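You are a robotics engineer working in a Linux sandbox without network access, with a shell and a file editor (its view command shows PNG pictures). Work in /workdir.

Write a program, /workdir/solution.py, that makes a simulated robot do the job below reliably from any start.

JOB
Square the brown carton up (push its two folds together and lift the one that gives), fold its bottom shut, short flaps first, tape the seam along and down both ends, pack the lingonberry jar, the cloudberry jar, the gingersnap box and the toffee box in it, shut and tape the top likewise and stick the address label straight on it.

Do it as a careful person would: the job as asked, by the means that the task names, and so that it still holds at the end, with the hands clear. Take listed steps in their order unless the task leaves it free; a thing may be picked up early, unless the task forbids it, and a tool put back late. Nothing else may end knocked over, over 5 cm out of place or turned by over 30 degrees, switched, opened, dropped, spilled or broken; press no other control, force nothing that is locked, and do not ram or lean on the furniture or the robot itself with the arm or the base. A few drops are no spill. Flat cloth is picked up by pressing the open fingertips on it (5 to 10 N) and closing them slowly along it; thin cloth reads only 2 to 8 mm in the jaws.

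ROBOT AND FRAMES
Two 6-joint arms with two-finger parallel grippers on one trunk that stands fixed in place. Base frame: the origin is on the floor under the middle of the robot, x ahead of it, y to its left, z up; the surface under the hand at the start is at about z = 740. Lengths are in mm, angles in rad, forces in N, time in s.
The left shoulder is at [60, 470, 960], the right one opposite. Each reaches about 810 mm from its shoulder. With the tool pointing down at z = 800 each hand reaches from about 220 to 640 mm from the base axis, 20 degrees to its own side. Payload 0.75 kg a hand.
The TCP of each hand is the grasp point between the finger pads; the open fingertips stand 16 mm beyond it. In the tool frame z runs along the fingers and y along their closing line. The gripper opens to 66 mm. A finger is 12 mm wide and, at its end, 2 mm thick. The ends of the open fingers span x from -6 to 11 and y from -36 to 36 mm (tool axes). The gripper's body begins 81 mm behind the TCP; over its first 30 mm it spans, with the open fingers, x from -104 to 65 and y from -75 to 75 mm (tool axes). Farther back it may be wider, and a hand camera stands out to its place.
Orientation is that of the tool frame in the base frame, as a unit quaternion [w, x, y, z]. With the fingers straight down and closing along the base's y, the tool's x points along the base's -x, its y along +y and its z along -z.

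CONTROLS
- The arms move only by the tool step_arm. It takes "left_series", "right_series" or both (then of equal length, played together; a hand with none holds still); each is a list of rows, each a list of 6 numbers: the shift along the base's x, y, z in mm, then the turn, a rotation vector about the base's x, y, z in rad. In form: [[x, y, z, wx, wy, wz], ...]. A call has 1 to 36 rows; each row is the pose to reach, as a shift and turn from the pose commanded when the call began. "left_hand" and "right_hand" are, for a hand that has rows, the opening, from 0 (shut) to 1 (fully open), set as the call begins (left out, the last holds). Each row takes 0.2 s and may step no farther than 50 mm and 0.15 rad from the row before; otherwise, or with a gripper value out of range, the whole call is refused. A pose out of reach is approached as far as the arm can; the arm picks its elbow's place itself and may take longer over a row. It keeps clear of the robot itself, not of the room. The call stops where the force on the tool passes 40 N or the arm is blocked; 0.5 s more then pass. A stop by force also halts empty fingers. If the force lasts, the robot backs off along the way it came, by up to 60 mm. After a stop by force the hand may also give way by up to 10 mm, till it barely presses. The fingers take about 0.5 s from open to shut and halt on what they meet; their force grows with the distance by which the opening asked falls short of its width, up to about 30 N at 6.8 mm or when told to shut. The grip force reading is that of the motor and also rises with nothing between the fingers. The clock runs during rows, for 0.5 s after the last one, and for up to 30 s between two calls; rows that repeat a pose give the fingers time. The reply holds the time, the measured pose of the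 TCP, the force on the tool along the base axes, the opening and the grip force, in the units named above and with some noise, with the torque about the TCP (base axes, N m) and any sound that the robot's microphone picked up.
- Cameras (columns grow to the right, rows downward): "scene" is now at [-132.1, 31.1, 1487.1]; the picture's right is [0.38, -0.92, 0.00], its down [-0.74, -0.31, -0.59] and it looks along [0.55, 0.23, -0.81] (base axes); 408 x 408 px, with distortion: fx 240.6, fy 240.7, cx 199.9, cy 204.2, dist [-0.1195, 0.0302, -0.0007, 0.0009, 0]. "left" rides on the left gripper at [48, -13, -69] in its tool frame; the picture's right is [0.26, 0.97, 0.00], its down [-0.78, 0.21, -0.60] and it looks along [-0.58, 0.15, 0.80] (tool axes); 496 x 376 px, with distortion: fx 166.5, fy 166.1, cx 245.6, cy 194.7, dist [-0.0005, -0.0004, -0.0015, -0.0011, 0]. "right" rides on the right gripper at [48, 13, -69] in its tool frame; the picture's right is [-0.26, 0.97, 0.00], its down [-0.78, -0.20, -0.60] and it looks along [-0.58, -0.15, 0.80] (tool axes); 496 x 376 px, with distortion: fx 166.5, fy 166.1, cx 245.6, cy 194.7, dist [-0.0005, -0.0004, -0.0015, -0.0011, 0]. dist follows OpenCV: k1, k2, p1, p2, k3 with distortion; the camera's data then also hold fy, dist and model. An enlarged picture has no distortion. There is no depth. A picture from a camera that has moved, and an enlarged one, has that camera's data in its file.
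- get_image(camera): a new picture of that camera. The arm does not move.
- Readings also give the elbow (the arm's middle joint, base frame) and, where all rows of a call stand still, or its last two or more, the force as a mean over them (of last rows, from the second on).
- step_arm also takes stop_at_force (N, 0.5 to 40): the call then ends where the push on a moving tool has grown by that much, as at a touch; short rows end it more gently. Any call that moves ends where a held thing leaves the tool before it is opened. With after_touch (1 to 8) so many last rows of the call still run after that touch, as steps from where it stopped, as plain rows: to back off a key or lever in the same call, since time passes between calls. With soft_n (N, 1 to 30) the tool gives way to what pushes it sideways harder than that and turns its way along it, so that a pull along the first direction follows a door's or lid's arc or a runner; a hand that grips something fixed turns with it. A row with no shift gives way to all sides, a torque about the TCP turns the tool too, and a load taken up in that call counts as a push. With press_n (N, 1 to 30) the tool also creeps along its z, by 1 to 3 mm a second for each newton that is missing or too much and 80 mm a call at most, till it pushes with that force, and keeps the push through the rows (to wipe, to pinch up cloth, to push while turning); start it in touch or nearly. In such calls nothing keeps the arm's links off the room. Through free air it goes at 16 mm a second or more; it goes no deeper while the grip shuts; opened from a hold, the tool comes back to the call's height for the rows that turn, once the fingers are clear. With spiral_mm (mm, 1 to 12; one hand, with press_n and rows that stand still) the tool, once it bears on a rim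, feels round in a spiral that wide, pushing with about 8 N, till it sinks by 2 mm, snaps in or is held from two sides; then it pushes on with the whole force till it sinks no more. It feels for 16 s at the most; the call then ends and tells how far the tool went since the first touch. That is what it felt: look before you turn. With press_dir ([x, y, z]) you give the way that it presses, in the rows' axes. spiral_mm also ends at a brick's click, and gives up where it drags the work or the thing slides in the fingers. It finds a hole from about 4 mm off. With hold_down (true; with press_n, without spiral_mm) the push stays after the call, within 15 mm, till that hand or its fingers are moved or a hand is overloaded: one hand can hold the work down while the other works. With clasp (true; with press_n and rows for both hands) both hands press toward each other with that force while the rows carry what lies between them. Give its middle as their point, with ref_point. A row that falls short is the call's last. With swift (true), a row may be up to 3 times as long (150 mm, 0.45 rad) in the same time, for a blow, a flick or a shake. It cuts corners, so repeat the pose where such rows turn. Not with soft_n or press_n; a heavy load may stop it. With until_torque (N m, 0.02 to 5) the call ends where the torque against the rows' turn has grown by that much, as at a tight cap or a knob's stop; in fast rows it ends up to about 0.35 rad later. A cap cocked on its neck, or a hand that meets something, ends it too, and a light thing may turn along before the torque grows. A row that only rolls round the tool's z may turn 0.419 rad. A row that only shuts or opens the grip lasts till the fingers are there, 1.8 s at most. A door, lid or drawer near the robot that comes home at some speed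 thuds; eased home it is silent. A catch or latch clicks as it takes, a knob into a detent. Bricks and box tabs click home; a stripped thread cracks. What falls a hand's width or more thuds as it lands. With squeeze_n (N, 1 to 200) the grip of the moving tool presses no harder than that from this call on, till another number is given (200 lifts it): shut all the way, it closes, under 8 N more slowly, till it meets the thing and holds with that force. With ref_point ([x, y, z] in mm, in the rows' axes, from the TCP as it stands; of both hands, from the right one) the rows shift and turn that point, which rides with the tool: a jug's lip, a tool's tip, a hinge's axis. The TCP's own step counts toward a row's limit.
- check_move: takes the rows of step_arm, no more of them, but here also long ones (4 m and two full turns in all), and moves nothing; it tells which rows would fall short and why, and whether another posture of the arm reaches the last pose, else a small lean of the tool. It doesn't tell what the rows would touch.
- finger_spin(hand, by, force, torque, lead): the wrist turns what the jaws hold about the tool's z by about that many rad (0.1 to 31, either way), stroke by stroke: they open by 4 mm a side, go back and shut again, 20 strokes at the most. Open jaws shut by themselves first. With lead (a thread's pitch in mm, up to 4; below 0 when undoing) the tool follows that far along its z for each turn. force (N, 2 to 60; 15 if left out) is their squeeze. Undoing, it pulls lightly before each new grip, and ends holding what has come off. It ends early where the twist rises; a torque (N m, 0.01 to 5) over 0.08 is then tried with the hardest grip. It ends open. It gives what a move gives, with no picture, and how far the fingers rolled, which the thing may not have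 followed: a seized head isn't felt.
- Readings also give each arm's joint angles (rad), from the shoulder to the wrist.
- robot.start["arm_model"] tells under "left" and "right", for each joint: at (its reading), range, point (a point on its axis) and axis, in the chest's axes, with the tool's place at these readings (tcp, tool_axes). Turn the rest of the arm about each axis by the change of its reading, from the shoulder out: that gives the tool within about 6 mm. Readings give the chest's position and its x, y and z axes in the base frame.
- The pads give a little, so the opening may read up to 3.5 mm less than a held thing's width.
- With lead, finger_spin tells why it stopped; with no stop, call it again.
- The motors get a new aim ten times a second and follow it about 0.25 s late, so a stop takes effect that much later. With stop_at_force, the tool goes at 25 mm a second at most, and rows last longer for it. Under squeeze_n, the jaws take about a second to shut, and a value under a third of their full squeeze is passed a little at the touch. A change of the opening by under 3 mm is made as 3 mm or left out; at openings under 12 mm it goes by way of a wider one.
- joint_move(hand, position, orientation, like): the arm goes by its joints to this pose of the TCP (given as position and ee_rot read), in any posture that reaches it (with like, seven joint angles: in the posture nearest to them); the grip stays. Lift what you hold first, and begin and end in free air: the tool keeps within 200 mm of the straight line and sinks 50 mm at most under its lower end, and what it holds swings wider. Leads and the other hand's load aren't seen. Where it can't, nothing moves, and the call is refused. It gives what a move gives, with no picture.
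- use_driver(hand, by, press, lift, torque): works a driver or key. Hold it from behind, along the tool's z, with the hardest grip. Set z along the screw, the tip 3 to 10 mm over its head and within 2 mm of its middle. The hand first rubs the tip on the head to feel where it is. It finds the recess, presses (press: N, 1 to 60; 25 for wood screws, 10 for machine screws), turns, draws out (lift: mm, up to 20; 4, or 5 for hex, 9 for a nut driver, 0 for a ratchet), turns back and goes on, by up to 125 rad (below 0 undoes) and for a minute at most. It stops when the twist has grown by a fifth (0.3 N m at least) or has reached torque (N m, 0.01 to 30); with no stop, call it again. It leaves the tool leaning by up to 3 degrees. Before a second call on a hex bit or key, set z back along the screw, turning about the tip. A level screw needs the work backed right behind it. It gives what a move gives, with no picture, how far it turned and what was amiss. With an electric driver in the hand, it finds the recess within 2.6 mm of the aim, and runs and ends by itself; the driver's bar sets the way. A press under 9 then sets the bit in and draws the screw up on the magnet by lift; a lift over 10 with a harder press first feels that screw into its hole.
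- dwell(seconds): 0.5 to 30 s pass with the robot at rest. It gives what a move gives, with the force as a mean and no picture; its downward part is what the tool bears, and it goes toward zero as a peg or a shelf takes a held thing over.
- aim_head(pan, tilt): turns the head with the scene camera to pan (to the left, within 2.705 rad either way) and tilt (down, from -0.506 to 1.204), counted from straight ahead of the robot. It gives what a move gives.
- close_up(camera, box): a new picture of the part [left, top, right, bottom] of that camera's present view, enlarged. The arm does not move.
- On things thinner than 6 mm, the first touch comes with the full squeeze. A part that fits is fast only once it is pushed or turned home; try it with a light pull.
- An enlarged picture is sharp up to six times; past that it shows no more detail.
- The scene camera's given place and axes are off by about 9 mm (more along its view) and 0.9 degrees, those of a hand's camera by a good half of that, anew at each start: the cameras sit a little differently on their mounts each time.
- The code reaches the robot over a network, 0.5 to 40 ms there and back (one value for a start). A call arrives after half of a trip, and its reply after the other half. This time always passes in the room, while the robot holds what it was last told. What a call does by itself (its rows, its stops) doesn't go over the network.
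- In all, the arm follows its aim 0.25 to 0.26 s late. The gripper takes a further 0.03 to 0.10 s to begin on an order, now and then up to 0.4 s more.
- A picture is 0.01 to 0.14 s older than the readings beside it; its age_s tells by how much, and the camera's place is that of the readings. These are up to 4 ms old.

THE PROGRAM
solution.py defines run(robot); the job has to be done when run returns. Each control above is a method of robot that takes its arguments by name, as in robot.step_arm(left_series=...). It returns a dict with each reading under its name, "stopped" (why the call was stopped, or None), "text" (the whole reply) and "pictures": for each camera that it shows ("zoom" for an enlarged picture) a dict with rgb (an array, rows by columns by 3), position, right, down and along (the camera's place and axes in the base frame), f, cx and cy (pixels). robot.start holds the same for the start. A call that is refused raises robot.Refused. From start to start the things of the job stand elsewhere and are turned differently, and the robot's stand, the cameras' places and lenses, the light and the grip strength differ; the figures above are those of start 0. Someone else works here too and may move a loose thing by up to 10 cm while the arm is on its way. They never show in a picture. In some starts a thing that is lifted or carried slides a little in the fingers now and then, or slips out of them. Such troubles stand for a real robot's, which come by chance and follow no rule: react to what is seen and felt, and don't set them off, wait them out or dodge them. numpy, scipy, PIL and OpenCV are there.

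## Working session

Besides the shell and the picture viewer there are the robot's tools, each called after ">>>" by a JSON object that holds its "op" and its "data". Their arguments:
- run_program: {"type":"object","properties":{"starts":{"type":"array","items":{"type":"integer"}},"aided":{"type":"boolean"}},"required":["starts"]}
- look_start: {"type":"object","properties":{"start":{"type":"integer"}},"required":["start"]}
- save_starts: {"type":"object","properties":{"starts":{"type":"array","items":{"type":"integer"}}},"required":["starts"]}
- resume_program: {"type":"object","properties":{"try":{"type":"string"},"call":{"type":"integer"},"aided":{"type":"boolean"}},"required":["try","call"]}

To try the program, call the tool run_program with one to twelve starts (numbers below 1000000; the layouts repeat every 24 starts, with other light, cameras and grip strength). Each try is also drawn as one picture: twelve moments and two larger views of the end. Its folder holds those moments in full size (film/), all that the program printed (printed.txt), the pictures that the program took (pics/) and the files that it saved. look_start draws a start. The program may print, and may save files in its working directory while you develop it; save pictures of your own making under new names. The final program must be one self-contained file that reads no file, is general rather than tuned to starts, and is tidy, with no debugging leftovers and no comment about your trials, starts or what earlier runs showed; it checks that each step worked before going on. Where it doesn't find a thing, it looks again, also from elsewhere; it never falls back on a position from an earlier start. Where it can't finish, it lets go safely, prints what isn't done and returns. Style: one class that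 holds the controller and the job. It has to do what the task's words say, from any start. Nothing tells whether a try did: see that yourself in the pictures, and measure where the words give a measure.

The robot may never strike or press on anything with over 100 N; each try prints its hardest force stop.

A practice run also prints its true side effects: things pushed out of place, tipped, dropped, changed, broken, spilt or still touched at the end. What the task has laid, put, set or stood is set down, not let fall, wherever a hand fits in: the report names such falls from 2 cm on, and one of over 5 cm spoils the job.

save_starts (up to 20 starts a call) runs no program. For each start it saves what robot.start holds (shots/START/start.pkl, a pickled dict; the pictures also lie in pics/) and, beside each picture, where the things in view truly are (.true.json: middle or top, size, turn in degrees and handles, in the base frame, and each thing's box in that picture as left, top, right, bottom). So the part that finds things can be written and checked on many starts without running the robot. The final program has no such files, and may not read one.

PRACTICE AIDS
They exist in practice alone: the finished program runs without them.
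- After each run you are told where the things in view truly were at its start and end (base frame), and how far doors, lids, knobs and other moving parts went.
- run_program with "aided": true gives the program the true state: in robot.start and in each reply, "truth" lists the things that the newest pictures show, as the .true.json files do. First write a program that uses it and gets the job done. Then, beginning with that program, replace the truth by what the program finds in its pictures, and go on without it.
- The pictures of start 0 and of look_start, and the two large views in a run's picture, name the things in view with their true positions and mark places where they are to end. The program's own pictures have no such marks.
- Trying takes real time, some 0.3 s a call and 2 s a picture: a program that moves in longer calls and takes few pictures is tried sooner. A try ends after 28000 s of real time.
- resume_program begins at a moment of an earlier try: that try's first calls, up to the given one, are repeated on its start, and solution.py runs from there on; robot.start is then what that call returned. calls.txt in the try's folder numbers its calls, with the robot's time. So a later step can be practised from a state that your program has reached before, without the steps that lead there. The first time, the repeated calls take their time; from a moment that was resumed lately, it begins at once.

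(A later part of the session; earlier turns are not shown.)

```bash
cd /workdir/dev; cat c4_shape.py
```

```text
CARD = 3.5
SIZES = dict(zip(ITEMS, (vec(85, 50, 40), vec(70, 45, 35), vec(52, 52, 66), vec(52, 52, 66))))
SIDES = ('near', 'right', 'far', 'left')
END = 103.5                                 # from the carton's middle to the outside of an end wall
BOTTOM_UP, UPRIGHT = 175.0, 105.5           # height of the shut end above the table
ROLLER, ROLLER_RADIUS = vec(141.5, -50.5, 0), 12.0
FIRST, LAST = 158.0, -168.0                 # where the roller begins and ends on the carton's outline
SPLAYED = vec(-58, 0, -58, 0)                # where the flaps rest while the carton is packed
TAPING = {'left': 1, 'right': -1}           # the sides to which the wrists are bent
LABEL = vec(76, 114)
LABEL_PINCH = 14.0                          # how far the fingertips reach onto it
GUN_HEIGHT = 29.0                           # of its middle plane when it lies on its side
GUN = [block((-153, -29, -18), (-14, -7, 18)), block((-14, -16, -27), (94, 33, 29)), block((16, -46, -27), (64, 63, 29)),
       block((-2, -34, -27), (82, 51, 29)), block((70, -45, -29), (135, -20, 29)), block((128, -63, -29), (154, -26, 29))]
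GUN_PINCH = (vec(-38, -18, -4), tool(180))  # the hand on the handle, its camera toward the nose
GUN_GRASP = relative(GUN_PINCH, (np.zeros(3), np.eye(3)))


def lying_carton(x, y, yaw, lean=90.0, shut=False):
    """The carton on a long wall whose middle is at x, y; its `upper` end faces the robot."""
    floor = (vec(x, y, TABLE), rz(yaw))
    return {'floor': floor, 'frame': within(floor, (vec(70 * cos(lean), 0, CARD + 70 * sin(lean)), rx(90))), 'lean': lean,
            'upper': np.zeros(4), 'lower': np.full(4, 90.0 * shut), 'top': None}


def yaw_of(frame):
    return bearing(frame[1][:, 0])


def squared(flat, shove):
    return lying_carton(*(flat['floor'][0] + shove * flat['floor'][1][:, 0])[:2], yaw_of(flat['floor']))


def item_boxes(name, frame):
    x, y, z = SIZES[name] / 2
    if 'jar' in name:
        return placed(frame, [(np.zeros(3), rz(a), vec(x, 0.42 * y, z)) for a in (0, 45, 90, 135)])
    return placed(frame, [block((-x, -y, -z), (x, y, z))])


def standing_carton(x, y, yaw, top, upper=(0, 0, 0, 0), lean=90.0):
    floor = (vec(x, y, TABLE), rz(yaw))
    return {'floor': floor, 'frame': raised(floor, top - 54), 'lean': lean, 'upper': vec(*upper),
            'lower': np.full(4, 90.0 * (top == UPRIGHT)), 'top': top}


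def carton_panels(carton):
    """Walls and flaps as boxes, by side and part."""
    slant = 70 * vec(cos(carton['lean']), sin(carton['lean']), 0)
    panels = {}
    for k, side in enumerate(SIDES):
        long, way = k % 2 == 0, 1 if k in (1, 2) else -1
        half, height = (100, 50.5) if long else (70, 47.0)
        wall = within(carton['frame'], (way * (slant if long else vec(100, 0, 0)),
                                        rz(180 * (k // 2) + (0 if long else carton['lean']))))
        panels[side, 'wall'] = placed(wall, [block((-half, -CARD, -height), (half, 0, height))])[0]
        for part, way in (('upper', 1), ('lower', -1)):
            hinge = within(wall, (way * height * UP, rx(-way * carton[part][k])))
            panels[side, part] = placed(hinge, [block((2.5 - half, -CARD, 0), (half - 2.5, 0, 70 * way))])[0]
    return panels


def carton_boxes(carton, *without):
    """The carton's panels, but for the upper flaps of the sides named."""
    return [b for (side, part), b in carton_panels(carton).items() if part != 'upper' or side not in without]


def on_floor(carton, poses):
    """A list of {hand: pose} in the carton's floor frame as a path for each hand."""
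    return {h: [within(carton['floor'], p[h]) for p in poses] for h in poses[0]}


def lifted(poses, by):
    return {h: raised(p, by) for h, p in poses.items()}


def facing(hand, dip, skew=0.0, roll=0.0):
    """Tool axes, in the carton's floor frame, of a hand that points at the carton from its own end."""
    return tool(90 + 90 * SIDE[hand] + skew, dip, roll)


def carried(carton, goal, lift):
    """The carton's frames on the way to a goal frame, with its lowest edge `lift` above the table."""
    corners = (skin(carton_boxes(carton), 500) - carton['frame'][0]) @ carton['frame'][1]
    frames = [between(carton['frame'], goal, part) for part in np.linspace(0, 1, 9)]
    return [carton['frame'], *[(vec(*p[:2], TABLE + lift - (corners @ r[2]).min()), r) for p, r in frames], goal]


def outline(top, way):
    """The roller's middle, and the outward normal, `way` mm from the middle of the seam, over the edge and down the end."""
    flat, radius = END - 6, ROLLER_RADIUS + 5
    angle = np.clip((abs(way) - flat) / radius, 0, math.pi / 2)
    normal = vec(np.sign(way) * math.sin(angle), 0, math.cos(angle))
    down = max(0.0, abs(way) - flat - radius * math.pi / 2)
    return vec(np.clip(way, -flat, flat), 0, top - 5 - down) + radius * normal, normal


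def leading(axes, normal, spots):
    """Of the tool's spots the one that first meets a face with this normal."""
    return min(spots, key=lambda s: normal @ axes @ vec(*s))


def span(frames, carton):
    """Points on the carton at each of its frames."""
    points = (skin(carton_boxes(carton), 45) - carton['frame'][0]) @ carton['frame'][1]
    return np.array([p + points @ r.T for p, r in frames])


class Moves:
    # ------------------------------------------------- the hands at the carton
    # Poses are in the carton's floor frame: x along it to the right, y away from the robot, z up from the table.

    @staticmethod
    def at_fold(hand, lean, squeeze, shove, across, dip, skew):
        """The left fingertips stop the left fold, and the right ones push the right fold up along its arc, while both
        shove the carton to the right. Past square, it rocks up on its right lower edge between them."""
        rock = np.interp(lean, (108, 150), (0, 34))
        along, out = (vec(cos(a), 0, sin(a)) for a in (lean - rock, lean - rock + 90))
        if hand == 'left':
            dip = np.interp(lean, (30, 80, 90, 112, 150), (dip, 42, 42, 37, 15))
            point = vec(min(0, 1.3 * squeeze) - np.interp(lean, (45, 88), (200, 202)), 0, 10.5 * cos(dip))
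            if lean > 88:
                point = 200 * vec(-cos(rock), 0, sin(rock)) + 11 * along + 0.5 * out + 4 * UP
        else:
            dip, skew = np.interp(lean, (10, 30), (dip, 55)), np.interp(lean, (20, 80), (skew, 0))
            point = 140 * along + vec(-squeeze, 0, 2)
            if lean > 88:
                point = np.interp(lean, (115, 135), (140, 130)) * along + 3 * out + 4 * UP
        return reaching(vec(100 + np.interp(lean, (30, 80), (0, shove)), across, 0) + point, facing(hand, dip, -SIDE[hand] * skew), TOE)

    @staticmethod
    def on_flat(hand, x, dip, skew):
        return reaching(vec(x, 0, np.interp(x, (-100, 40), (7, 12))), facing(hand, dip, skew), HEEL)

    @staticmethod
    def at_short_flap(hand, top, angle, skew):
        """The upper finger of the open hand on a short flap; the lower one stays outside the wall."""
        dip, radius = np.interp(angle, (90, 135, 145), (58, 66, 70)), np.interp(angle, (90, 105), (52, 50))
        side = SIDE[hand]
        axes = facing(hand, dip, skew, 90 * side)
        normal = vec(side * cos(angle), 0, sin(angle))
        point = vec(side * (100 - radius * sin(angle)), 0, top - 7 + radius * cos(angle)) + CARD * normal
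        return reaching(point, axes, leading(axes, normal, [(5, y * np.sign(axes[2, 1]), TIP) for y in (33, 35)]))

    @staticmethod
    def at_long_flap(hand, top, angle, radius, side, skew, dip, inside=False):
        """The shut hand on the near flap (side -1) or on the far one. A flap that leans out is lifted by its edge."""
        axes = facing(hand, dip, skew * side * SIDE[hand])
        normal = vec(0, side * cos(angle), sin(angle))
        point = vec(SIDE[hand] * np.interp(angle, (45, 80), (0, 8)), side * (70 - radius * sin(angle)), top - CARD + radius * cos(angle))
        corners = [(x, y, TIP) for x in (TOE[0], HEEL[0]) for y in (-3, 3)]
        if inside:
            return reaching(point, axes, leading(axes, -normal, corners))
        if angle < 0:
            point, normal = vec(0, side * (70 - 76 * sin(angle)), top - CARD + 70 * cos(angle) + radius - 70), vec(0, side, 0)
        return reaching(point + CARD * normal, axes, leading(axes, normal, corners))

    @staticmethod
    def on_top(top, height, x, y, skew, dip):
        """The open left hand on the shut flaps."""
        return reaching(vec(x, y, top + height), facing('left', dip, skew), HEEL)

    @staticmethod
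    def at_seam(grasp, top, way, lean, off=0.0, y=0.0):
        """The right hand with the gun's roller `off` the carton's outline; at lean 0 the gun's nose points down."""
        middle, normal = outline(top, way)
        axes = np.column_stack([(sin(lean), 0, -cos(lean)), (cos(lean), 0, sin(lean)), (0, -1, 0)])
        return carrier((middle + off * normal + vec(0, y, 0) - axes @ ROLLER, axes), grasp)

    @staticmethod
    def at_end_wall(hand, squeeze, roll, tilt):
        """In the carton's own frame: the fingertips on an end wall, near the shut bottom."""
        side = SIDE[hand]
        axes = facing(hand, 0, 0, -side * roll) @ ry(tilt)
        return reaching(vec(side * (END - squeeze), -24, 16), axes, leading(axes, vec(side, 0, 0), [TOE, HEEL]))

    # ------------------------------------------------------------ the variants

    @staticmethod
    def ways_of_each(carton, keys, poses):
        """For each hand its variants: poses(hand, *key) in the carton's floor frame, entered from above."""
        def ways(hand):
            for key in keys[hand]:
                path = [within(carton['floor'], p) for p in poses(hand, *key)]
                yield key, [raised(path[0], 55), *path]
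        return {h: ways(h) for h in keys}

    def drag_ways(self, carton, goal):
        """Fingertips press on the flat carton and drag it; it takes both hands to turn it."""
        frames = [relative(carton['floor'], between(carton['floor'], goal['floor'], t)) for t in np.linspace(0, 1, 5)]
        spots = {'left': -40, 'right': 160} if abs(yaw_of(frames[-1])) > 5 else {'right': 80}
        frames = frames if len(spots) == 2 else [(position, np.eye(3)) for position, _ in frames]
        keys = {h: [(x, d, s) for d in (70, 55, 45) for s in (0, 25, 50, -25)] for h, x in spots.items()}
        return self.ways_of_each(carton, keys, lambda h, *key: [within(f, self.on_flat(h, *key)) for f in frames])

    def square_ways(self, carton, shove):
        keys = {h: [(a, d, s) for d in dips for s in (0, 20, 38) for a in (0, -25, 25)] for h, dips in (('left', (62, 66)), ('right', (55, 62)))}
        stations = [(carton['lean'], -14)] + [s for s in ((10, 8), (30, 5), (80, 2), (110, 0), (130, 0), (146, 0)) if s[0] > carton['lean']]
        return self.ways_of_each(carton, keys, lambda h, *key: [self.at_fold(h, *s, shove, *key) for s in stations])

    def short_flap_ways(self, carton):
        return self.ways_of_each(carton, dict.fromkeys(HANDS, ((0,), (12,), (-12,), (-22,))),
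                                 lambda h, skew: [self.at_short_flap(h, carton['top'], a, skew) for a in (-25, 30, 90, 135, 160)])

    def long_flap_path(self, carton, hand, side, skew, dip, x=0.0):
        top, start = carton['top'], min(0, carton['upper'][1 + side])
        stations = [(part * start, 55) for part in (1, 0.7, 0.35) if start < -12 or part == 1]
        stations += [(0, 55), (20, 55), (45, 55), (60, 52), (75, 50), (95, 48)]
        path = [self.at_long_flap(hand, top, *station, side, skew, dip) for station in stations]
        outside = path[0][0] + vec(0, 20 * side, -2), path[0][1]
        return [within(carton['floor'], (p + vec(SIDE[hand] * x, 0, 0), r)) for p, r in (raised(outside, 70), outside, *path)]

    def long_flap_ways(self, carton, hand, side):
        for dip, skew in itertools.product((50, 60), (12, 0, 25, -12)):
            yield (skew, dip), {hand: self.long_flap_path(carton, hand, side, skew, dip, 0 if carton['top'] == UPRIGHT else 32)}

    def second_flap_rooms(self, carton, without=()):
        """For each hand and side that the long flaps may be begun with, the room for the other hand on the other side."""
        return {(h, side): self.room_for(self.long_flap_ways(carton, OTHER[h], -side), 0, -30, without) for side in (-1, 1) for h in HANDS}

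    def first_flap_ways(self, carton, without=()):
        """One hand folds a long flap. Meanwhile the other one holds the empty carton by the opposite flap,
        or keeps both short flaps of the packed one down."""
        top, panels, rooms = carton['top'], carton_panels(carton), self.second_flap_rooms(carton, without)
        beginnings = [key for key, room in rooms.items() if room >= min(max(rooms.values()), 6)]
        for dip, (hand, side), (lean, way), skew in itertools.product((50, 40), beginnings, ((90, -1), (80, 1), (90, 1), (80, -1)), (0, 12, -12)):
            other, k = OTHER[hand], 1 - side
            if top == UPRIGHT:
                hold = within(carton['floor'], reaching(vec(0, -26 * side, top - 19), tool(90 * way * side, lean), (5, 0, TIP)))
            else:
                hold = within(panels[SIDES[k], 'upper'], (vec(0, 0, 18), rz(-90 * k) @ facing(other, lean - 22 + 10 * way)))
            path = self.long_flap_path(carton, hand, side, skew, dip, 62 if top == UPRIGHT else 30)
            yield (hand, side, skew, dip), {hand: path, other: [raised(hold, 85), hold]}

    def splay_ways(self, carton):
        """Each hand bends one long flap out of the way."""
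        return tuple(self.ways_of_each(carton, {h: [(way * SIDE[h], s, d) for d in (50, 60) for s in (25, 12, 0, -12)] for h in HANDS},
                                       lambda h, *key: [self.at_long_flap(h, carton['top'], a, 55, *key, True) for a in (20, -30, -70, -110)])
                     for way in (1, -1))

    def first_end_ways(self, carton, grasp):
        top = carton['top']
        for lean in (-55, -45, -35):
            gun = [self.at_seam(grasp, top, *p) for p in ((FIRST, lean, 25), (FIRST, lean), (124, lean), (95, -10), (25, -5))]
            for hold in ((-12, 0, 0, 45), (-12, 0, 0, 37), (-12, 0, 15, 37)):
                yield (lean, hold), on_floor(carton, [{'left': self.on_top(top, 0, *hold), 'right': g} for g in gun])

    def last_end_way(self, carton, grasp, avoid):
        """The room, the gun's lean and the left hand's hold for the left end, where the arms cross."""
        top, walls, gun = carton['top'], carton_boxes(carton), placed(grasp, GUN)
        holds = list(itertools.product((10, -30), (0, 35), (-10, 15, -30, 35, -50), (45, 55, 35, 65)))
        poses = [within(carton['floor'], self.on_top(top, -6, *hold)) for hold in holds]
        left, reach = inverse('left', *map(np.array, zip(*poses)), TAPING['left'])
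        reach = np.minimum(reach, self.clearance('left', left, avoid, walls, 66, []) - 4) + 10
        best = (-np.inf, None, None)
        for lean in (74, 66, 58):
            path = [within(carton['floor'], self.at_seam(grasp, top, *p)) for p in ((-125, lean, 12), (-134, lean, -5), (LAST, lean))]
            right, room = inverse('right', *map(np.array, zip(*path)), TAPING['right'])
            room = min(room.min(), self.clearance('right', right, avoid, walls, 22, gun).min() + 6)
            if room > best[0]:
                apart = self.clearance('left', left, [], self.arm_boxes('right', right[1], 22, gun), 66, []) - 4
                rooms = np.minimum(np.minimum(apart, reach), room)
                k = np.argmax(rooms + 0.05 * np.minimum(apart, 50))
                best = max(best, (rooms[k], lean, holds[k]), key=lambda b: min(b[0], 16))
        return best

    def pinch_ways(self, carton, goal):
        """A hand pinches a flap and carries the carton to its goal."""
        frames = carried(carton, goal['frame'], 12)
        panels = carton_panels(carton)
        pinches = [(h, 2, 'upper', 0, facing(h, dip)) for h in HANDS[::-1] for dip in (70, 55, 85)]
        if goal['top'] is None:
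            pinches = [(h, k, part, 50 * (k - 2), rx(-90) @ tool(heading, dip)) for h in HANDS[::-1] for k in (2 - SIDE[h], 2 + SIDE[h])
                       for part in ('upper', 'lower') if not carton[part][k] > 30 for dip in (85, 68) for heading in (90, -90)]
        elif carton['top'] is None:
            pinches += [(h, 2 - SIDE[h], 'upper', across * SIDE[h], rx(-90) @ tool(90, dip)) for h in HANDS[::-1]
                        for dip, across in ((48, -13), (35, 5), (25, 25))]
        for key, (hand, k, part, across, axes) in enumerate(pinches):
            pinch = within(relative(carton['frame'], panels[SIDES[k], part]), (vec(across, 0, 18 if part == 'upper' else -18), rz(-90 * k) @ axes))
            path = [within(f, pinch) for f in frames]
            entry = backed((path[0][0] + 20 * carton['frame'][1][:, 2] * (goal['top'] is not None), path[0][1]), 36)
            yield key, {hand: [entry, *path, raised(path[-1], 50)]}

    def roll_over_ways(self, carton, goal):
        """The hands clasp the carton by its ends and roll it away from the robot onto its side."""
        frames = carried(carton, (goal['frame'][0], goal['frame'][1] @ rx(180)), 16)

        def ways(hand):
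            for key in [(roll, tilt) for tilt in (12, 24, 33, -24) for roll in (60, 90, 30, 10)]:
                loose = self.at_end_wall(hand, -22, *key)
                path = [within(frames[0], loose), *[within(f, self.at_end_wall(hand, 0, *key)) for f in frames], within(frames[-1], loose)]
                yield key, [raised(path[0], 40), *path, raised(path[-1], 40)]
        return {h: ways(h) for h in HANDS}

    @staticmethod
    def gun_ways(gun, grasp=GUN_GRASP):
        """The right hand takes the lying gun by its handle and rolls it up on its nose, so that it can't swivel."""
        for skew, lean in ((0, 0), (6, 0), (-6, 0), (6, 6), (12, 6), (12, 12), (16, 16), (-12, 0)):
            path = [carrier((vec(*gun[0][:2], TABLE + 63 * sin(a) + GUN_HEIGHT * cos(a)), gun[1] @ rx(a)), grasp) for a in (0, 22, 34, 46, 58, 66)]
            first = path[0][0] + 20 * sin(lean) * UP, gun[1] @ rx(lean) @ rz(skew) @ gun[1].T @ path[0][1]
            yield (skew, lean), {'right': [raised(first, 70), first, *path[1:-1], raised(path[-1], 130)]}

    @staticmethod
    def item_grasp(name, dip):
        """The tool's pose in an item's frame."""
        return vec(0, 0, SIZES[name][2] / 2 - (12 if 'jar' in name else 11)), tool(0, dip)

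    def item_ways(self, hand, name, frame, dips):
        """Down onto an item, or onto its place, from above."""
        toward = bearing(frame[0] - shoulder_of(hand))
        yaws = toward + np.arange(0, 360, 30) if 'jar' in name else yaw_of(frame) + vec(0, 180)
        for dip in dips:
            for yaw in sorted(yaws, key=lambda a: abs(wrap(a - toward))):
                pose = within((frame[0], rz(yaw)), self.item_grasp(name, dip))
                yield dip, {hand: [raised(pose, 75), pose]}

    def packing_ways(self, name, dips=(78, 85, 70, 62)):
        """The jars go in the middle, and the boxes at the ends, where the hand has to lean inward with them."""
        half, end = SIZES[name] / 2, 1 - 2 * (ITEMS.index(name) % 2)
        for dip, heading in itertools.product(dips, (90, -90)):
            if 'jar' in name:
                frames = [(vec(0, y * end, 5 + half[2]), rz(heading)) for y in (32, 30)]
            else:
                frames = [within((vec(x * end, y * np.sign(heading), 8), ry(-lean * end)), (vec(end * half[1], 0, half[2]), rz(heading)))
                          for x, lean in ((42, 22), (39, 22), (41, 26), (38, 18)) for y in (60 - half[0], 50 - half[0])]
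            for frame in frames:
                frame = within(self.carton['floor'], frame)
                pose = within(frame, self.item_grasp(name, dip))
                yield (dip, frame), {'right': [raised(pose, 185), raised(pose, 60), pose]}

    @staticmethod
    def label_grasp(skew, dip, roll):
        """The tool's pose in the frame of the label's pinched end; x runs along the label."""
        return reaching(np.zeros(3), tool(skew, dip, roll), (4, 0, TIP))

    def peel_ways(self, label):
        """The left hand pinches the end of the label that hangs over the feeder's edge, and draws it off."""
        end = within(label, (vec(0, LABEL_PINCH - LABEL[1] / 2, 0), rz(90)))
        for dip, skew, roll in itertools.product((12, 20), (0, -15, 15, -30, 30, -45), (90, -90)):
            pose = within(end, self.label_grasp(skew, dip, roll))
            path = [raised(backed(pose, 45), 30), backed(pose, 45), pose, raised(pose, 60), raised(pose, 130)]
            yield (skew, dip, roll), {'left': path}

    def over_top(self, key, y, height, slope, x=0.0):
        """The left hand with the label's pinched end at a height over the carton, and the label sloping down from it."""
        end = vec(x + LABEL_PINCH - LABEL[1] / 2, y, UPRIGHT + height), ry(slope)
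        return within(end, self.label_grasp(*key))

    def on_label(self, x, y, skew, dip):
        return reaching(vec(x, y, UPRIGHT), facing('right', dip, skew), HEEL)

    def wipe_ways(self, y):
        for dip, skew in itertools.product((55, 65, 45), (0, 12, -12)):
            yield (skew, dip), {'right': [within(self.carton['floor'], self.on_label(x, y, skew, dip)) for x in (50, -52)]}

    # -------------------------------------------------------------- the places

    def foot_room(self, carton, frames, without=()):
        """How far the carton keeps from other things at these frames."""
        return gaps(span(frames, carton), self.obstacles('carton', *without)).min()

    def carrying_room(self, carton, goal):
        """The room on the way to a goal; the carton needn't keep farther from anything than it is now."""
        frames = carried(carton, goal['frame'], 12)
        return min(self.foot_room(carton, frames[1:]) + max(5, 15 - self.foot_room(carton, frames[:1])), self.foot_room(goal, frames[-1:]) + 5)

    @staticmethod
    def best_of(candidates, tests, enough, least=-12.0):
        """The first candidate that has enough room in all tests, else the one with the most: its room and itself."""
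        best = (least, None)
        for candidate in candidates:
            room = np.inf
            for test in tests:
                room = min(room, test(candidate, best[0] + 1))
                if room <= best[0] + 1.5:
                    break
            else:
                best = (room, candidate)
                if room >= enough:
                    break
        return best

    def room_for(self, ways, opening, beat, without=(), **options):
        return self.choose(ways, self.obstacles('carton', *without), [], 12, beat, openings=dict.fromkeys(HANDS, opening), **options)[0]

    def standing_place(self, lying, top, beat=-12.0):
        """Where a lying carton can be stood up."""
        x, y = lying['floor'][0][:2]
        yaw = yaw_of(lying['floor'])
        places = (standing_carton(u, v, w, top) for w in (yaw, -90) for v in (y, y + 40, y - 40) for u in (330, 300, 360, 275))
        return self.best_of(places, [lambda c, b: self.carrying_room(lying, c),
                                     lambda c, b: self.room_for(self.pinch_ways(lying, c), 30, max(b, beat))], 10)

    def squaring_place(self, flat):
        """Where there is room to square the flat carton up, best also to stand it up, and how far to shove it."""
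        x, y = within(flat['floor'], (vec(70, 0, 0), np.eye(3)))[0][:2]
        yaw = yaw_of(flat['floor'])
        moves = sorted(itertools.product(range(310, 491, 20), range(-160, 161, 20), {-90, -80, -70, -100, yaw}),
                       key=lambda m: math.hypot(m[0] - 440, m[1], 2 * (m[2] - yaw), 2 * (m[2] + 80)))
        places = [lying_carton(u - 70 * cos(w), y + v - 70 * sin(w), w, flat['lean']) for u, v, w in moves]
        least = min(self.foot_room(flat, [flat['frame']]) - 1, 8)
        places = [flat] + [c for c in places if self.foot_room(flat, [between(flat['frame'], c['frame'], t) for t in (0.3, 0.6, 1)]) >= least]
        tests = [lambda c, b: self.room_for(self.square_ways(*c), 0, b),
                 lambda c, b: np.inf if c[0] is flat else self.room_for(self.drag_ways(flat, c[0]), 66, b),
                 lambda c, b: self.foot_room(squared(*c), [squared(*c)['frame']]) - 5,
                 lambda c, b: self.standing_place(squared(*c), BOTTOM_UP, b)[0]]
        best = self.best_of(((c, shove) for c in places if c['floor'][0][0] > 400 for shove in (45, 0, 80)), tests, 7, 4)
        return best if best[1] else self.best_of(((c, shove) for c in places for shove in (45, 0, 80)), tests[:3], 7)

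    def turning_place(self, lying, top):
        """Where the lying carton can be stood up: where it lies, or else where it can be carried."""
        y = lying['floor'][0][1]
        places = (lying_carton(u, y + v, w, lying['lean'], top == UPRIGHT)
                  for v in (0, 50, -50, 100) for w in (-45, -25, -70) for u in (400, 430, 370, 460))
        return self.best_of(itertools.chain([lying], places), [
            lambda c, b: np.inf if c is lying else self.carrying_room(lying, c),
            lambda c, b: np.inf if c is lying else self.room_for(self.pinch_ways(lying, c), 30, b),
            lambda c, b: self.standing_place(c, top, b)[0] + 6 * (c is lying)], 11)

    def lying_place(self, carton, beat=-12.0):
        """Where the carton, its bottom taped, can be rolled over and then stood up."""
        y = carton['floor'][0][1]
        places = (lying_carton(u, y + v, w, shut=True) for w in (-70, -85) for v in (-30, 0, -70) for u in (420, 400, 445, 380, 470))
        return self.best_of(places, [
            lambda c, b: self.foot_room(carton, carried(carton, (c['frame'][0], c['frame'][1] @ rx(180)), 16)[1:]) + 5,
            lambda c, b: self.room_for(self.roll_over_ways(carton, c), 32, max(b, beat)),
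            lambda c, b: self.standing_place(c, UPRIGHT, max(b, beat))[0]], 10)

    def working_place(self, top):
        """Where the hands have room to shut and tape the carton."""
        gone = ITEMS if top == UPRIGHT else ()
        free = self.obstacles('carton', 'gun', *gone)
        grips = {'left': 66, 'right': 22}
        shut = lambda c: {**c, 'upper': np.full(4, 90.0)}
        opened = lambda c: {**c, 'upper': SPLAYED * (top == UPRIGHT)}
        tests = [lambda c, b: self.foot_room(c, [c['frame']]) + 5,
                 lambda c, b: self.last_end_way(shut(c), GUN_GRASP, free)[0],
                 lambda c, b: self.room_for(self.short_flap_ways(c), 66, b, gone) + 5,
                 lambda c, b: max(self.second_flap_rooms(opened(c), gone).values()) + 5,
                 lambda c, b: self.room_for(self.first_flap_ways(opened(c), gone), 40, b - 5, gone) + 5,
                 lambda c, b: self.choose(self.first_end_ways(shut(c), GUN_GRASP), free, carton_boxes(shut(c)), 20, b, openings=grips,
                                          held={'right': placed(GUN_GRASP, GUN)}, bends=TAPING)[0]]
        if top == BOTTOM_UP:
            tests.append(lambda c, b: self.lying_place(shut(c), b - 5)[0] + 5)
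        else:
            tests.append(lambda c, b: self.room_for(self.splay_ways(c), 0, b - 5) + 5)
        spots = sorted(itertools.product(range(300, 441, 20), range(-240, -19, 20), (-45, -55, -65, -75)),
                       key=lambda s: math.hypot(s[0] - 350, s[1] + 100, 4 * (s[2] + 60)))
        return self.best_of((standing_carton(*s, top) for s in spots), tests, 15)

    def packing_way(self, name, dips=(78, 85, 70, 62)):
        sides = [b for (_, part), b in carton_panels(self.carton).items() if part != 'lower']
        avoid, best = self.obstacles('carton', name) + sides, (-np.inf,)
        for dip in dips:
            held = placed(relative(self.item_grasp(name, dip), (np.zeros(3), np.eye(3))), [block(-SIZES[name] / 2, SIZES[name] / 2)])
            found = self.choose(self.packing_ways(name, [dip]), avoid, [], 6, openings={'right': SIZES[name][1] + 8},
                                held={'right': [] if 'jar' in name else held}, bends={'right': 1})
            best = max(best, found, key=lambda f: f[0])
        return best

    def item_room(self, hand, name, frame, dips, beat=-np.inf):
        return self.choose(self.item_ways(hand, name, frame, dips), self.obstacles(name), [], 8, beat,
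                           openings={hand: min(66, SIZES[name][1] + 16)}, bends={hand: 1})

    def passing_place(self, name, dip):
        """Where the left hand can set an item down for the right hand to take it at this dip."""
        start, half = self.things[name], SIZES[name] / 2
        dips = [d for d in (75, 60, 48) if self.item_room('left', name, start, [d], 0)[0] > 1]
        others = self.obstacles(name, 'board')

        def places():
            for x, y in sorted(itertools.product(range(240, 481, 20), range(-220, 161, 20)), key=lambda p: math.hypot(p[0] - 300, p[1])):
                for yaw in (0,) if 'jar' in name else (-90, -65, -115, -40):
                    points = vec(x, y, TABLE + 4) + skin([block(-half * (1, 1, 0), half * (1, 1, 0))], 30) @ rz(yaw).T
                    board = gaps(points[:, None], self.world['board'])
                    if board.min() > 10 or gaps((points[:, None] + vec(x, y, TABLE + 4)) / 2, self.world['board']).max() < -3.9:
                        level = TABLE + (0 if board.min() > 10 else 8)
                        if gaps((points + 15 * UP)[None], others)[0] > 18:
                            yield vec(x, y, level + half[2]), rz(yaw)

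        room, place = self.best_of(places(), [lambda f, b: self.item_room('right', name, f, [dip], b)[0],
                                              lambda f, b: self.item_room('left', name, f, dips, b)[0]], 8)
        return room, place, dips
```

```bash
cd /workdir/dev; cat c5_job.py
```

```text
class Job:
    # ----------------------------------------------------------------- steps

    def set_carton(self, carton):
        self.carton = carton
        self.world['carton'] = carton_boxes(carton)

    def pick(self, what, ways, grips, touch=(), without=(), **options):
        """The way with the most room for a step: its key, its paths and the postures in which it begins."""
        grips = grips if isinstance(grips, dict) else dict.fromkeys(HANDS, grips)
        room, key, paths, tracks = self.choose(ways, self.obstacles('carton', *without), list(touch), openings=grips, **options)
        print(what, key, round(room))
        if room < -8:
            raise Failed(f'there is no room to {what}')
        return key, paths, {h: t[0] for h, t in tracks.items()}

    def begin(self, starts, opening):
        """Bring hands to where a step begins; a hand that has no part in it waits aside."""
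        self.park(*[h for h in HANDS if h not in starts])
        self.travel(starts, dict.fromkeys(starts, opening))

    def work(self, poses, **options):
        """Follow poses that are given in the carton's floor frame."""
        return self.follow(on_floor(self.carton, poses), **options)

    def spot(self, hand, point):
        """Where a point of the tool is in the carton's floor frame."""
        return relative(self.carton['floor'], within(self.pose(hand), (vec(*point), np.eye(3))))[0]

    def rise(self, hands, by, **options):
        return self.follow({h: [raised(self.aimed(h), by)] for h in hands}, **{'stride': 12, **options})

    def drag(self, goal):
        _, paths, starts = self.pick('drag the carton', self.drag_ways(self.carton, goal), 66)
        self.begin(starts, 66)
        level = self.touch_down({h: relative(self.carton['floor'], path[1]) for h, path in paths.items()}); print('   level', *np.round(list(level.values()), 1))
        self.follow({h: [raised(pose, level[h] - 1.5) for pose in path[2:]] for h, path in paths.items()}, stride=7, press_n=8, press_dir=[0, 0, -1])
        self.rise(paths, 65)
        for hand in paths:
            self.take_in(hand, 1.0)
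        self.set_carton(goal)
        self.park(*paths)
        self.see_carton()

    def touch_down(self, poses):
        """Lower the hands to about these poses, till they bear on something; gives how far each then is above its pose."""
        def pressing(hand):
            return vec(-self.lag(hand)[2] / 3.5, self.reading[hand + '_ft_force'][2] / 9)

        self.work([lifted(poses, 22)])
        self.work([lifted(poses, 7)], stride=4, rest=1)
        free, loose = {h: pressing(h) for h in poses}, list(poses)
        for height in np.arange(5, -18, -2):
            self.work([{h: raised(poses[h], height) for h in loose}], rest=1)
            loose = [h for h in loose if (pressing(h) - free[h]).max() < 1]
            if not loose:
                return {h: self.pose(h)[0][2] - TABLE - poses[h][0][2] for h in poses}
        raise Failed('a hand finds nothing to bear on')

    def lift_fold(self, shove, keys, height):
        """Push the flat carton's folds together, the right one at this height, and lift it."""
        def at(lean, squeeze, sink=2.5):
            return {h: raised(self.at_fold(h, lean, squeeze, shove, *keys[h]), level[h] - sink * (h == 'left')) for h in HANDS}

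        def rep(tag):
            p = [self.spot(h, TOE) for h in HANDS]
            self.picture('scene'); T=self.truth
            print('  ', tag, p[0][::2], p[1][::2], '%.1f' % self.reach_across(), 'F', *[round((self.carton['floor'][1].T @ self.reading[h + '_ft_force'])[0]) for h in HANDS], T['left wall']['now'], 'fold z %.0f' % (8.4 + (T['back wall']['centre'][2] - 750.5) * 1.42))
        level = dict.fromkeys(HANDS, 0.0)
        down = {h: raised(pose, -(pose[0] + pose[1] @ HEEL)[2]) for h, pose in at(2, -12).items()}
        level = self.touch_down(down); print('   level', *np.round(list(level.values()), 1))
        lean = math.degrees((height - 2) / 140)
        self.work([at(lean, -12)], stride=1)
        pressed, flat = 0.0, None
        for squeeze in range(5, 56, 3):
            self.work([at(lean + 0.24 * max(0.0, pressed - 5), squeeze)], stride=4, rest=1)
            pressed = self.reach_across() - 340 + squeeze
            if pressed > 8:
                flat = flat or self.reach_across()
                if self.reach_across() < flat - 3:
                    break
                if pressed > 40 or max(np.linalg.norm(self.reading[h + '_ft_force']) for h in HANDS) > 31:
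                    self.call('dwell', seconds=3); rep('dwell')
                    break
        self.work([at(22, 0.7 * squeeze), at(35, 0.35 * squeeze)], stride=6); rep('up'); self.record('up', self.carton['frame'][0])
        if self.mock() or self.truth['left wall']['now'] > 15:
            self.work([at(48, 4), at(60, 2, 0)], stride=6)
            return True
        self.work([at(22, 0.6 * squeeze), at(lean + 1, 6)], stride=6)
        self.work([at(lean, -12)], stride=5)
        self.rise(HANDS, 60)
        return False

    def make_room(self):
        """Drag the flat carton to where it can be squared up; gives how far to shove it then."""
        room, found = self.squaring_place(self.carton)
        if found is None:
            raise Failed('there is no room to square the carton up')
        place, shove = found
        print('squaring place', round(room), place['floor'][0], yaw_of(place['floor']), shove)
        for attempt in range(3):
            off = relative(self.carton['floor'], place['floor'])
            if np.linalg.norm(off[0]) < 12 + 6 * attempt and abs(yaw_of(off)) < 5 + 2 * attempt:
                break
            self.drag(place)
        return shove

    def square_up(self):
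        for height in (6.5, 7.5, 5.5, 6.5, 8.5):
            shove = self.make_room() if self.carton['lean'] < 12 else 0
            keys, paths, starts = self.pick('square the carton up', self.square_ways(self.carton, shove), 0)
            self.begin(starts, 0)
            if self.carton['lean'] >= 12:
                self.touch_down({'left': raised(relative(self.carton['floor'], paths['left'][1]), -1)})
                self.follow({'right': paths['right'][1:2]})
                self.bend_over(shove, keys, self.carton['lean'])
            elif self.lift_fold(shove, keys, height):
                self.bend_over(shove, keys, 60)
            self.park(*HANDS)
            self.see_carton()
            if self.carton['lean'] > 74:
                return
        raise Failed('the carton does not stay square')

    def bend_over(self, shove, keys, lean):
        """Take the carton well past square, so that it is about square when it has sprung back."""
        def at(*leans):
            return [{h: self.at_fold(h, a, 2 * (a < 85), shove, *keys[h]) for h in HANDS} for a in leans]

        self.work(at(*[a for a in (20, 35, 48, 60, 70, 80, 88, 95, 102, 110, 120) if a > min(lean, 119)]), stride=6)
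        for lean in (130, 138, 146):
            went = self.work(at(lean), stride=6)
            if not went or max(np.linalg.norm(self.reading[h + '_ft_force']) for h in HANDS) > 31:
                break
        self.probe('over'); print('   over', lean, *[np.round(self.reading[h + '_ft_force']) for h in HANDS])
        self.work(at(lean - 12, 110, 100, 89), stride=8)
        self.work([{h: (p + vec(SIDE[h] * 14, 0, 6), r) for h, (p, r) in at(88)[0].items()}])
        self.set_carton(squared(self.carton, shove))

    def carry(self, goal):
        _, paths, starts = self.pick('carry the carton', self.pinch_ways(self.carton, goal), 30)
        (hand, path), = paths.items()
        self.begin(starts, 30)
        self.settle(hand)
        self.follow({hand: path[1:2]}, stride=8)
        self.grip({hand: 0})
        self.follow({hand: path[2:-2]}, stride=15)
        self.follow({hand: path[-2:-1]}, stride=4)
        self.grip({hand: 30})
        self.follow({hand: path[-1:]}, stride=12)
        self.set_carton(goal)
        self.park(hand)
        self.see_carton()

    def stand_up(self, top):
        room, goal = self.working_place(top)
        print('working place', round(room), goal['floor'][0], yaw_of(goal['floor']))
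        place = self.turning_place(self.carton, top)[1]
        if place is not self.carton:
            self.carry(place)
        if min(self.carrying_room(self.carton, goal),
               self.room_for(self.pinch_ways(self.carton, goal), 30, 0)) < 6:
            self.carry(self.standing_place(self.carton, top)[1])
        self.carry(goal)

    def fold_short_flaps(self):
        top = self.carton['top']
        keys, _, starts = self.pick('fold the short flaps', self.short_flap_ways(self.carton), 66)

        def at(*angles):
            return [{h: self.at_short_flap(h, top, a, *keys[h]) for h in HANDS} for a in angles]

        self.begin(starts, 66)
        self.work(at(-25))
        self.work(at(*range(-15, 121, 15)), stride=10)
        self.work(at(135, 145, 155, 163) if top == BOTTOM_UP else at(135, 144), stride=4)
        self.call('dwell', seconds=4)
        self.work(at(125, 105, 80, 50), stride=12)
        self.rise(HANDS, 50)
        self.carton['upper'][[1, 3]] = 90
        self.see_carton()

    def fold_long_flaps(self):
        empty = self.carton['top'] == BOTTOM_UP
        (first, side, *key), paths, starts = self.pick('fold a long flap', self.first_flap_ways(self.carton), 40, carton_boxes(self.carton, *SIDES))
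        second = OTHER[first]
        self.travel(starts, {first: 0, second: 30 if empty else 66})
        self.follow({h: p[1:2] for h, p in paths.items()}, stride=10)
        if empty:
            self.grip({second: 0})
        self.probe('held')
        self.follow({first: paths[first][2:]}, stride=8)
        self.bear({first: -14 * UP})
        if empty:
            self.grip({second: 30})
        self.follow({second: paths[second][:1]}, stride=12)
        self.carton['upper'][1 + side] = 90
        self.set_carton(self.carton)
        self.world['arm'] = self.arm_boxes(first, self.aim[first])
        _, path, starts = self.pick('fold the other long flap', self.long_flap_ways(self.carton, second, -side), 0)
        del self.world['arm']
        paths.update(path)
        self.travel(starts, {second: 0})
        self.follow({second: paths[second][1:]}, stride=8)
        self.bear({first: None})
        self.follow({h: [p[-1], p[-2], p[-4], raised(p[-5], 10), raised(p[-5], 50)] for h, p in paths.items()}, stride=12)
        self.carton['upper'][[0, 2]] = 50
        self.set_carton(self.carton)
        self.park(*HANDS)
        self.see_carton()

    def splay(self):
        top = self.carton['top']
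        keys, _, starts = self.pick('bend the long flaps out', self.splay_ways(self.carton), 0)

        def at(*angles):
            return [{h: self.at_long_flap(h, top, a, 55, *keys[h], True) for h in HANDS} for a in angles]

        self.begin(starts, 0)
        self.work(at(20, *range(0, -111, -22)), stride=8)
        self.call('dwell', seconds=4)
        self.work(at(-85, -60, -35), stride=10)
        self.rise(HANDS, 60)
        self.set_carton({**self.carton, 'upper': SPLAYED.copy()})
        self.park(*HANDS)
        self.see_carton()

    def take_gun(self):
        self.see_gun()
        self.gun_home = getattr(self, 'gun_home', self.things['gun'])
        _, paths, starts = self.pick('take the tape gun', self.gun_ways(self.things['gun']), 45, without=('gun',), bends={'right': 1}, enough=5)
        path = paths['right']
        self.begin(starts, 45)
        self.follow({'right': [raised(path[1], 35)]})
        self.settle('right')
        self.follow({'right': path[1:2]}, stride=10)
        self.grip({'right': 0}, 5)
        del self.world['gun']
        self.follow({'right': path[2:-1]}, stride=10, swing=0.06)
        self.grasp, self.held['right'] = GUN_GRASP, placed(GUN_GRASP, GUN)
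        self.opening['right'] = 22
        self.follow({'right': path[-1:]}, stride=12)

    def put_gun_back(self):
        self.see_grasp()
        grasp, held = self.grasp, self.held['right']
        self.grasp, self.held['right'] = None, []
        ways = ((key, {'right': paths['right'][::-1]}) for key, paths in self.gun_ways(self.gun_home, grasp))
        _, paths, starts = self.pick('put the tape gun back', ways, 45, bends={'right': 1}, enough=5)
        self.grasp, self.held['right'] = grasp, held
        path = paths['right']
        self.travel(starts, pace=0.6)
        self.see_grasp()
        self.follow({'right': path[1:2]}, stride=10)
        self.grasp, self.held['right'] = None, []
        self.follow({'right': path[2:-1]}, stride=8, swing=0.06)
        self.grip({'right': 45}, 4)
        self.follow({'right': path[-1:]}, stride=12)
        self.set_thing('gun', self.gun_home)
        self.park('right')
        self.see_gun()

    def roller(self):
        """The roller's middle in the carton's floor frame, as the arm's readings have it."""
        return relative(self.carton['floor'], within(within(self.pose('right'), self.grasp), (ROLLER, np.eye(3))))[0]

    def guide(self, *stations, **options):
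        """Take the roller through stations (way, lean, off), and note how far it strays from the seam."""
        self.work([{'right': self.at_seam(self.grasp, self.carton['top'], *s, y=self.steer)} for s in stations], **options)
        self.steer = np.clip(self.steer - 0.8 * self.roller()[1], -16, 16)

    def stick(self, way, lean):
        """Press the roller on till the tape is heard to take; gives the depth of the push."""
        self.guide((way, lean, 8), stride=10, rest=1)
        middle, normal = outline(self.carton['top'], way)
        for off in np.arange(-3, -46, -3):
            self.guide((way, lean, off), stride=3, rest=1)
            push = (self.roller() - middle) @ normal - off
            if 'rip' in self.heard() or push > 20:
                print('   stick', off, round(push, 1), self.heard())
                return off
        raise Failed('the tape does not take')

    def roll_on(self, off, *stations):
        """Roll the tape on through stations (way, lean), pressing deeper wherever it isn't heard to run."""
        for station in stations:
            self.guide((*station, off), stride=6)
            for _ in range(3):
                if 'rip' in self.heard():
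                    break
                off -= 4; print('   deeper', station, off)
                self.guide((*station, off), stride=3, rest=1)
        return off

    def hold_down(self, hold, clear):
        top = self.carton['top']
        above = within(self.carton['floor'], self.on_top(top, clear + 20, *hold))
        self.travel({'left': self.posture('left', above)}, {'left': 66})
        self.work([{'left': self.on_top(top, z, *hold)} for z in (clear, -5)], stride=9)
        self.bear({'left': -13 * UP})

    def let_go(self):
        self.bear({'left': None})
        self.rise(['left'], 40, stride=9)
        self.set_carton({**self.carton, 'upper': np.full(4, 90.0)})
        self.park('left')

    def tape(self):
        shut = {**self.carton, 'upper': np.full(4, 90.0)}
        (lean, hold), _, starts = self.pick('tape the right end', self.first_end_ways(shut, self.grasp), {'left': 66, 'right': 22},
                                            carton_boxes(shut), bends=TAPING)
        self.travel({'right': starts['right']}, pace=0.6)
        self.hold_down(hold, 45)
        self.see_carton()
        self.see_grasp()
        self.steer = 0.0
        off = self.stick(FIRST, lean) - 5; self.gun_rep('stuck')
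        self.roll_on(off, (126, lean)); self.gun_rep('wall')
        self.guide((124, lean, 12), (110, 0.7 * lean, 16), (92, -10, 16), stride=8)
        off = self.roll_on(self.stick(92, -10) - 9, (68, -5), (44, 0), (20, 0)); self.gun_rep('top')
        self.let_go()
        self.roll_on(off, (-3, 5), (-26, 10), (-49, 10), (-72, 10), (-95, 10)); self.gun_rep('end')
        self.see_carton()
        room, lean, hold = self.last_end_way(self.carton, self.grasp, self.obstacles('carton'))
        print('last end', room, lean, hold)
        self.steer = 0.0
        self.guide((-95, 15, 11), (-111, 35, 12), (-125, lean, 12), (-134, lean, 12), stride=7)
        self.hold_down(hold, 10); self.dump('held%d' % self.carton['top'])
        off = self.stick(-134, lean) - 5; self.gun_rep('stuck')
        self.roll_on(off, (LAST, lean)); self.gun_rep('down')
        self.guide((LAST, lean, 16), stride=5)
        self.let_go()
        self.rise(['right'], 150, stride=10)

    def fold_flaps(self):
        self.fold_short_flaps()
        self.fold_long_flaps()

    def tape_end(self):
        self.take_gun()
        self.tape(); self.dump('taped%d' % self.carton['top'])
        self.put_gun_back()
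        self.see_carton()

    def roll_over(self):
        room, goal = self.lying_place(self.carton)
        keys, paths, starts = self.pick('turn the carton over', self.roll_over_ways(self.carton, goal), 32)
        self.begin(starts, 32)
        self.follow({h: p[1:2] for h, p in paths.items()})
        self.settle(*HANDS)
        self.follow({h: p[2:3] for h, p in paths.items()}, stride=4)
        self.bear({h: -SIDE[h] * 11 * self.carton['floor'][1][:, 0] for h in HANDS})
        clasped = self.reach_across()
        for k in range(3, len(paths['left']) - 2):
            went = self.follow({h: p[k:k + 1] for h, p in paths.items()}, stride=8, swing=0.06); self.clasp_rep(k)
            if not went or self.reach_across() < clasped - 8:
                print('   clasp lost', k)
                break
        self.bear(dict.fromkeys(HANDS))
        across = unit(self.pose('right')[0] - self.pose('left')[0])
        self.follow({h: [(self.aimed(h)[0] + SIDE[h] * 22 * across, self.aimed(h)[1])] for h in HANDS}, stride=6)
        self.rise(HANDS, 50)
        self.set_carton(goal)
        self.park(*HANDS)
        self.see_carton()

    def reach_across(self):
        return np.linalg.norm(self.spot('left', TOE) - self.spot('right', TOE))

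    def take_item(self, hand, name, dips):
        """Gives the dip at which the hand holds it."""
        room, dip, paths, tracks = self.item_room(hand, name, self.things[name], dips)
        print('take', name, hand, dip, round(room))
        above, on = paths[hand]
        self.begin({hand: tracks[hand][0]}, min(66, SIZES[name][1] + 16))
        self.follow({hand: [raised(on, 35)]})
        self.settle(hand)
        self.follow({hand: [on]}, stride=8)
        self.grip({hand: 0}, 6, squeeze_n=200 if 'jar' in name else 9)
        self.opening[hand] = SIZES[name][1]
        del self.world[name]
        self.follow({hand: [above]}, stride=10); print('   w', self.width(hand))
        self.held[hand] = placed(relative(self.item_grasp(name, dip), (np.zeros(3), np.eye(3))), [block(-SIZES[name] / 2, SIZES[name] / 2)])
        return dip

    def set_item(self, hand, name, frame, path, start):
        self.travel({hand: start}, pace=0.8)
        self.follow({hand: path[1:-1] + [raised(path[-1], 12)]}, stride=12)
        self.settle(hand)
        self.follow({hand: path[-1:]}, stride=4)
        self.grip({hand: SIZES[name][1] + 10}, 4, squeeze_n=200)
        self.held[hand] = []
        self.follow({hand: path[-2::-1]}, stride=10)
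        self.things[name] = frame[0], rz(yaw_of(frame))
        self.world[name] = item_boxes(name, self.things[name])

    def pack(self):
        for name in ITEMS:
            self.see_items()
            room, (dip, frame), paths, tracks = self.packing_way(name)
            print('pack', name, dip, round(room))
            if self.item_room('right', name, self.things[name], [dip])[0] < 5:
                room, place, dips = self.passing_place(name, dip)
                print('pass', round(room), place[0], yaw_of(place), dips)
                dips = [self.item_room('left', name, place, dips)[1]]
                self.take_item('left', name, dips)
                _, _, way, track = self.item_room('left', name, place, dips)
                self.set_item('left', name, place, way['left'], track['left'][0])
                self.park('left')
                self.see_items()
            self.take_item('right', name, [dip])
            self.set_item('right', name, frame, paths['right'], tracks['right'][0])
            self.park('right')
            self.see_carton(); self.see_items(name)

    def label(self):
        self.see_label()
        key, paths, starts = self.pick('take the label', self.peel_ways(self.things['label']), 20, touch=self.world['label'] + self.world['carton'], without=('label',))
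        path = paths['left']
        self.begin(starts, 20)
        self.follow({'left': path[1:2]})
        self.settle('left')
        self.follow({'left': path[2:3]}, stride=6)
        self.grip({'left': 0}, 5); self.lab('pinched')
        self.follow({'left': path[3:]}, stride=6)
        y, free = -26, LABEL[1] - LABEL_PINCH
        self.travel({'left': self.posture('left', within(self.carton['floor'], self.over_top(key, y, 95, 0, 20)))}, pace=0.6)
        self.settle('left'); self.lab('over')
        self.dump('over')
        for angles in ((38, 32), (26, 20), (14, 8, 2)):
            self.work([{'left': self.over_top(key, y, free * sin(a), np.interp(a, (5, 30), (33 - key[1], 0)), free * (1 - cos(a)) - 2)} for a in angles], stride=5)
        skew, dip = self.pick('wipe the label', self.wipe_ways(y), 44, carton_boxes(self.carton))[0]

        def on(x, z=0.0):
            return {'right': raised(self.on_label(x, y, skew, dip), z)}

        self.travel({'right': self.posture('right', within(self.carton['floor'], on(30, 40)['right']))}, {'right': 44})
        self.work([on(30, 2), on(30, -7)], stride=6)
        self.grip({'left': 13})
        self.work([{'left': self.over_top(key, y, *s)} for s in ((3, 33 - key[1], -28), (12, 33 - key[1], -60), (50, 33 - key[1], -70))], stride=5)
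        self.lab('out')
        self.work([on(30, 12)])
        self.park('left')
        for x in range(48, -49, -16):
            self.work([on(x, 10), on(x, -2)], stride=6)
            self.bear({'right': -6 * UP})
            self.push.clear()
            self.work([on(x, 10)], stride=6)
        self.work([on(-48, 22), on(50, 22)], grips={'right': 6})
        self.work([on(50, -4), on(-52, -4), on(-52, 30)], stride=6)
        self.park(*HANDS); self.lab('end'); self.snap(self.carton['frame'][0] + 54 * UP, 300, 'end')
```

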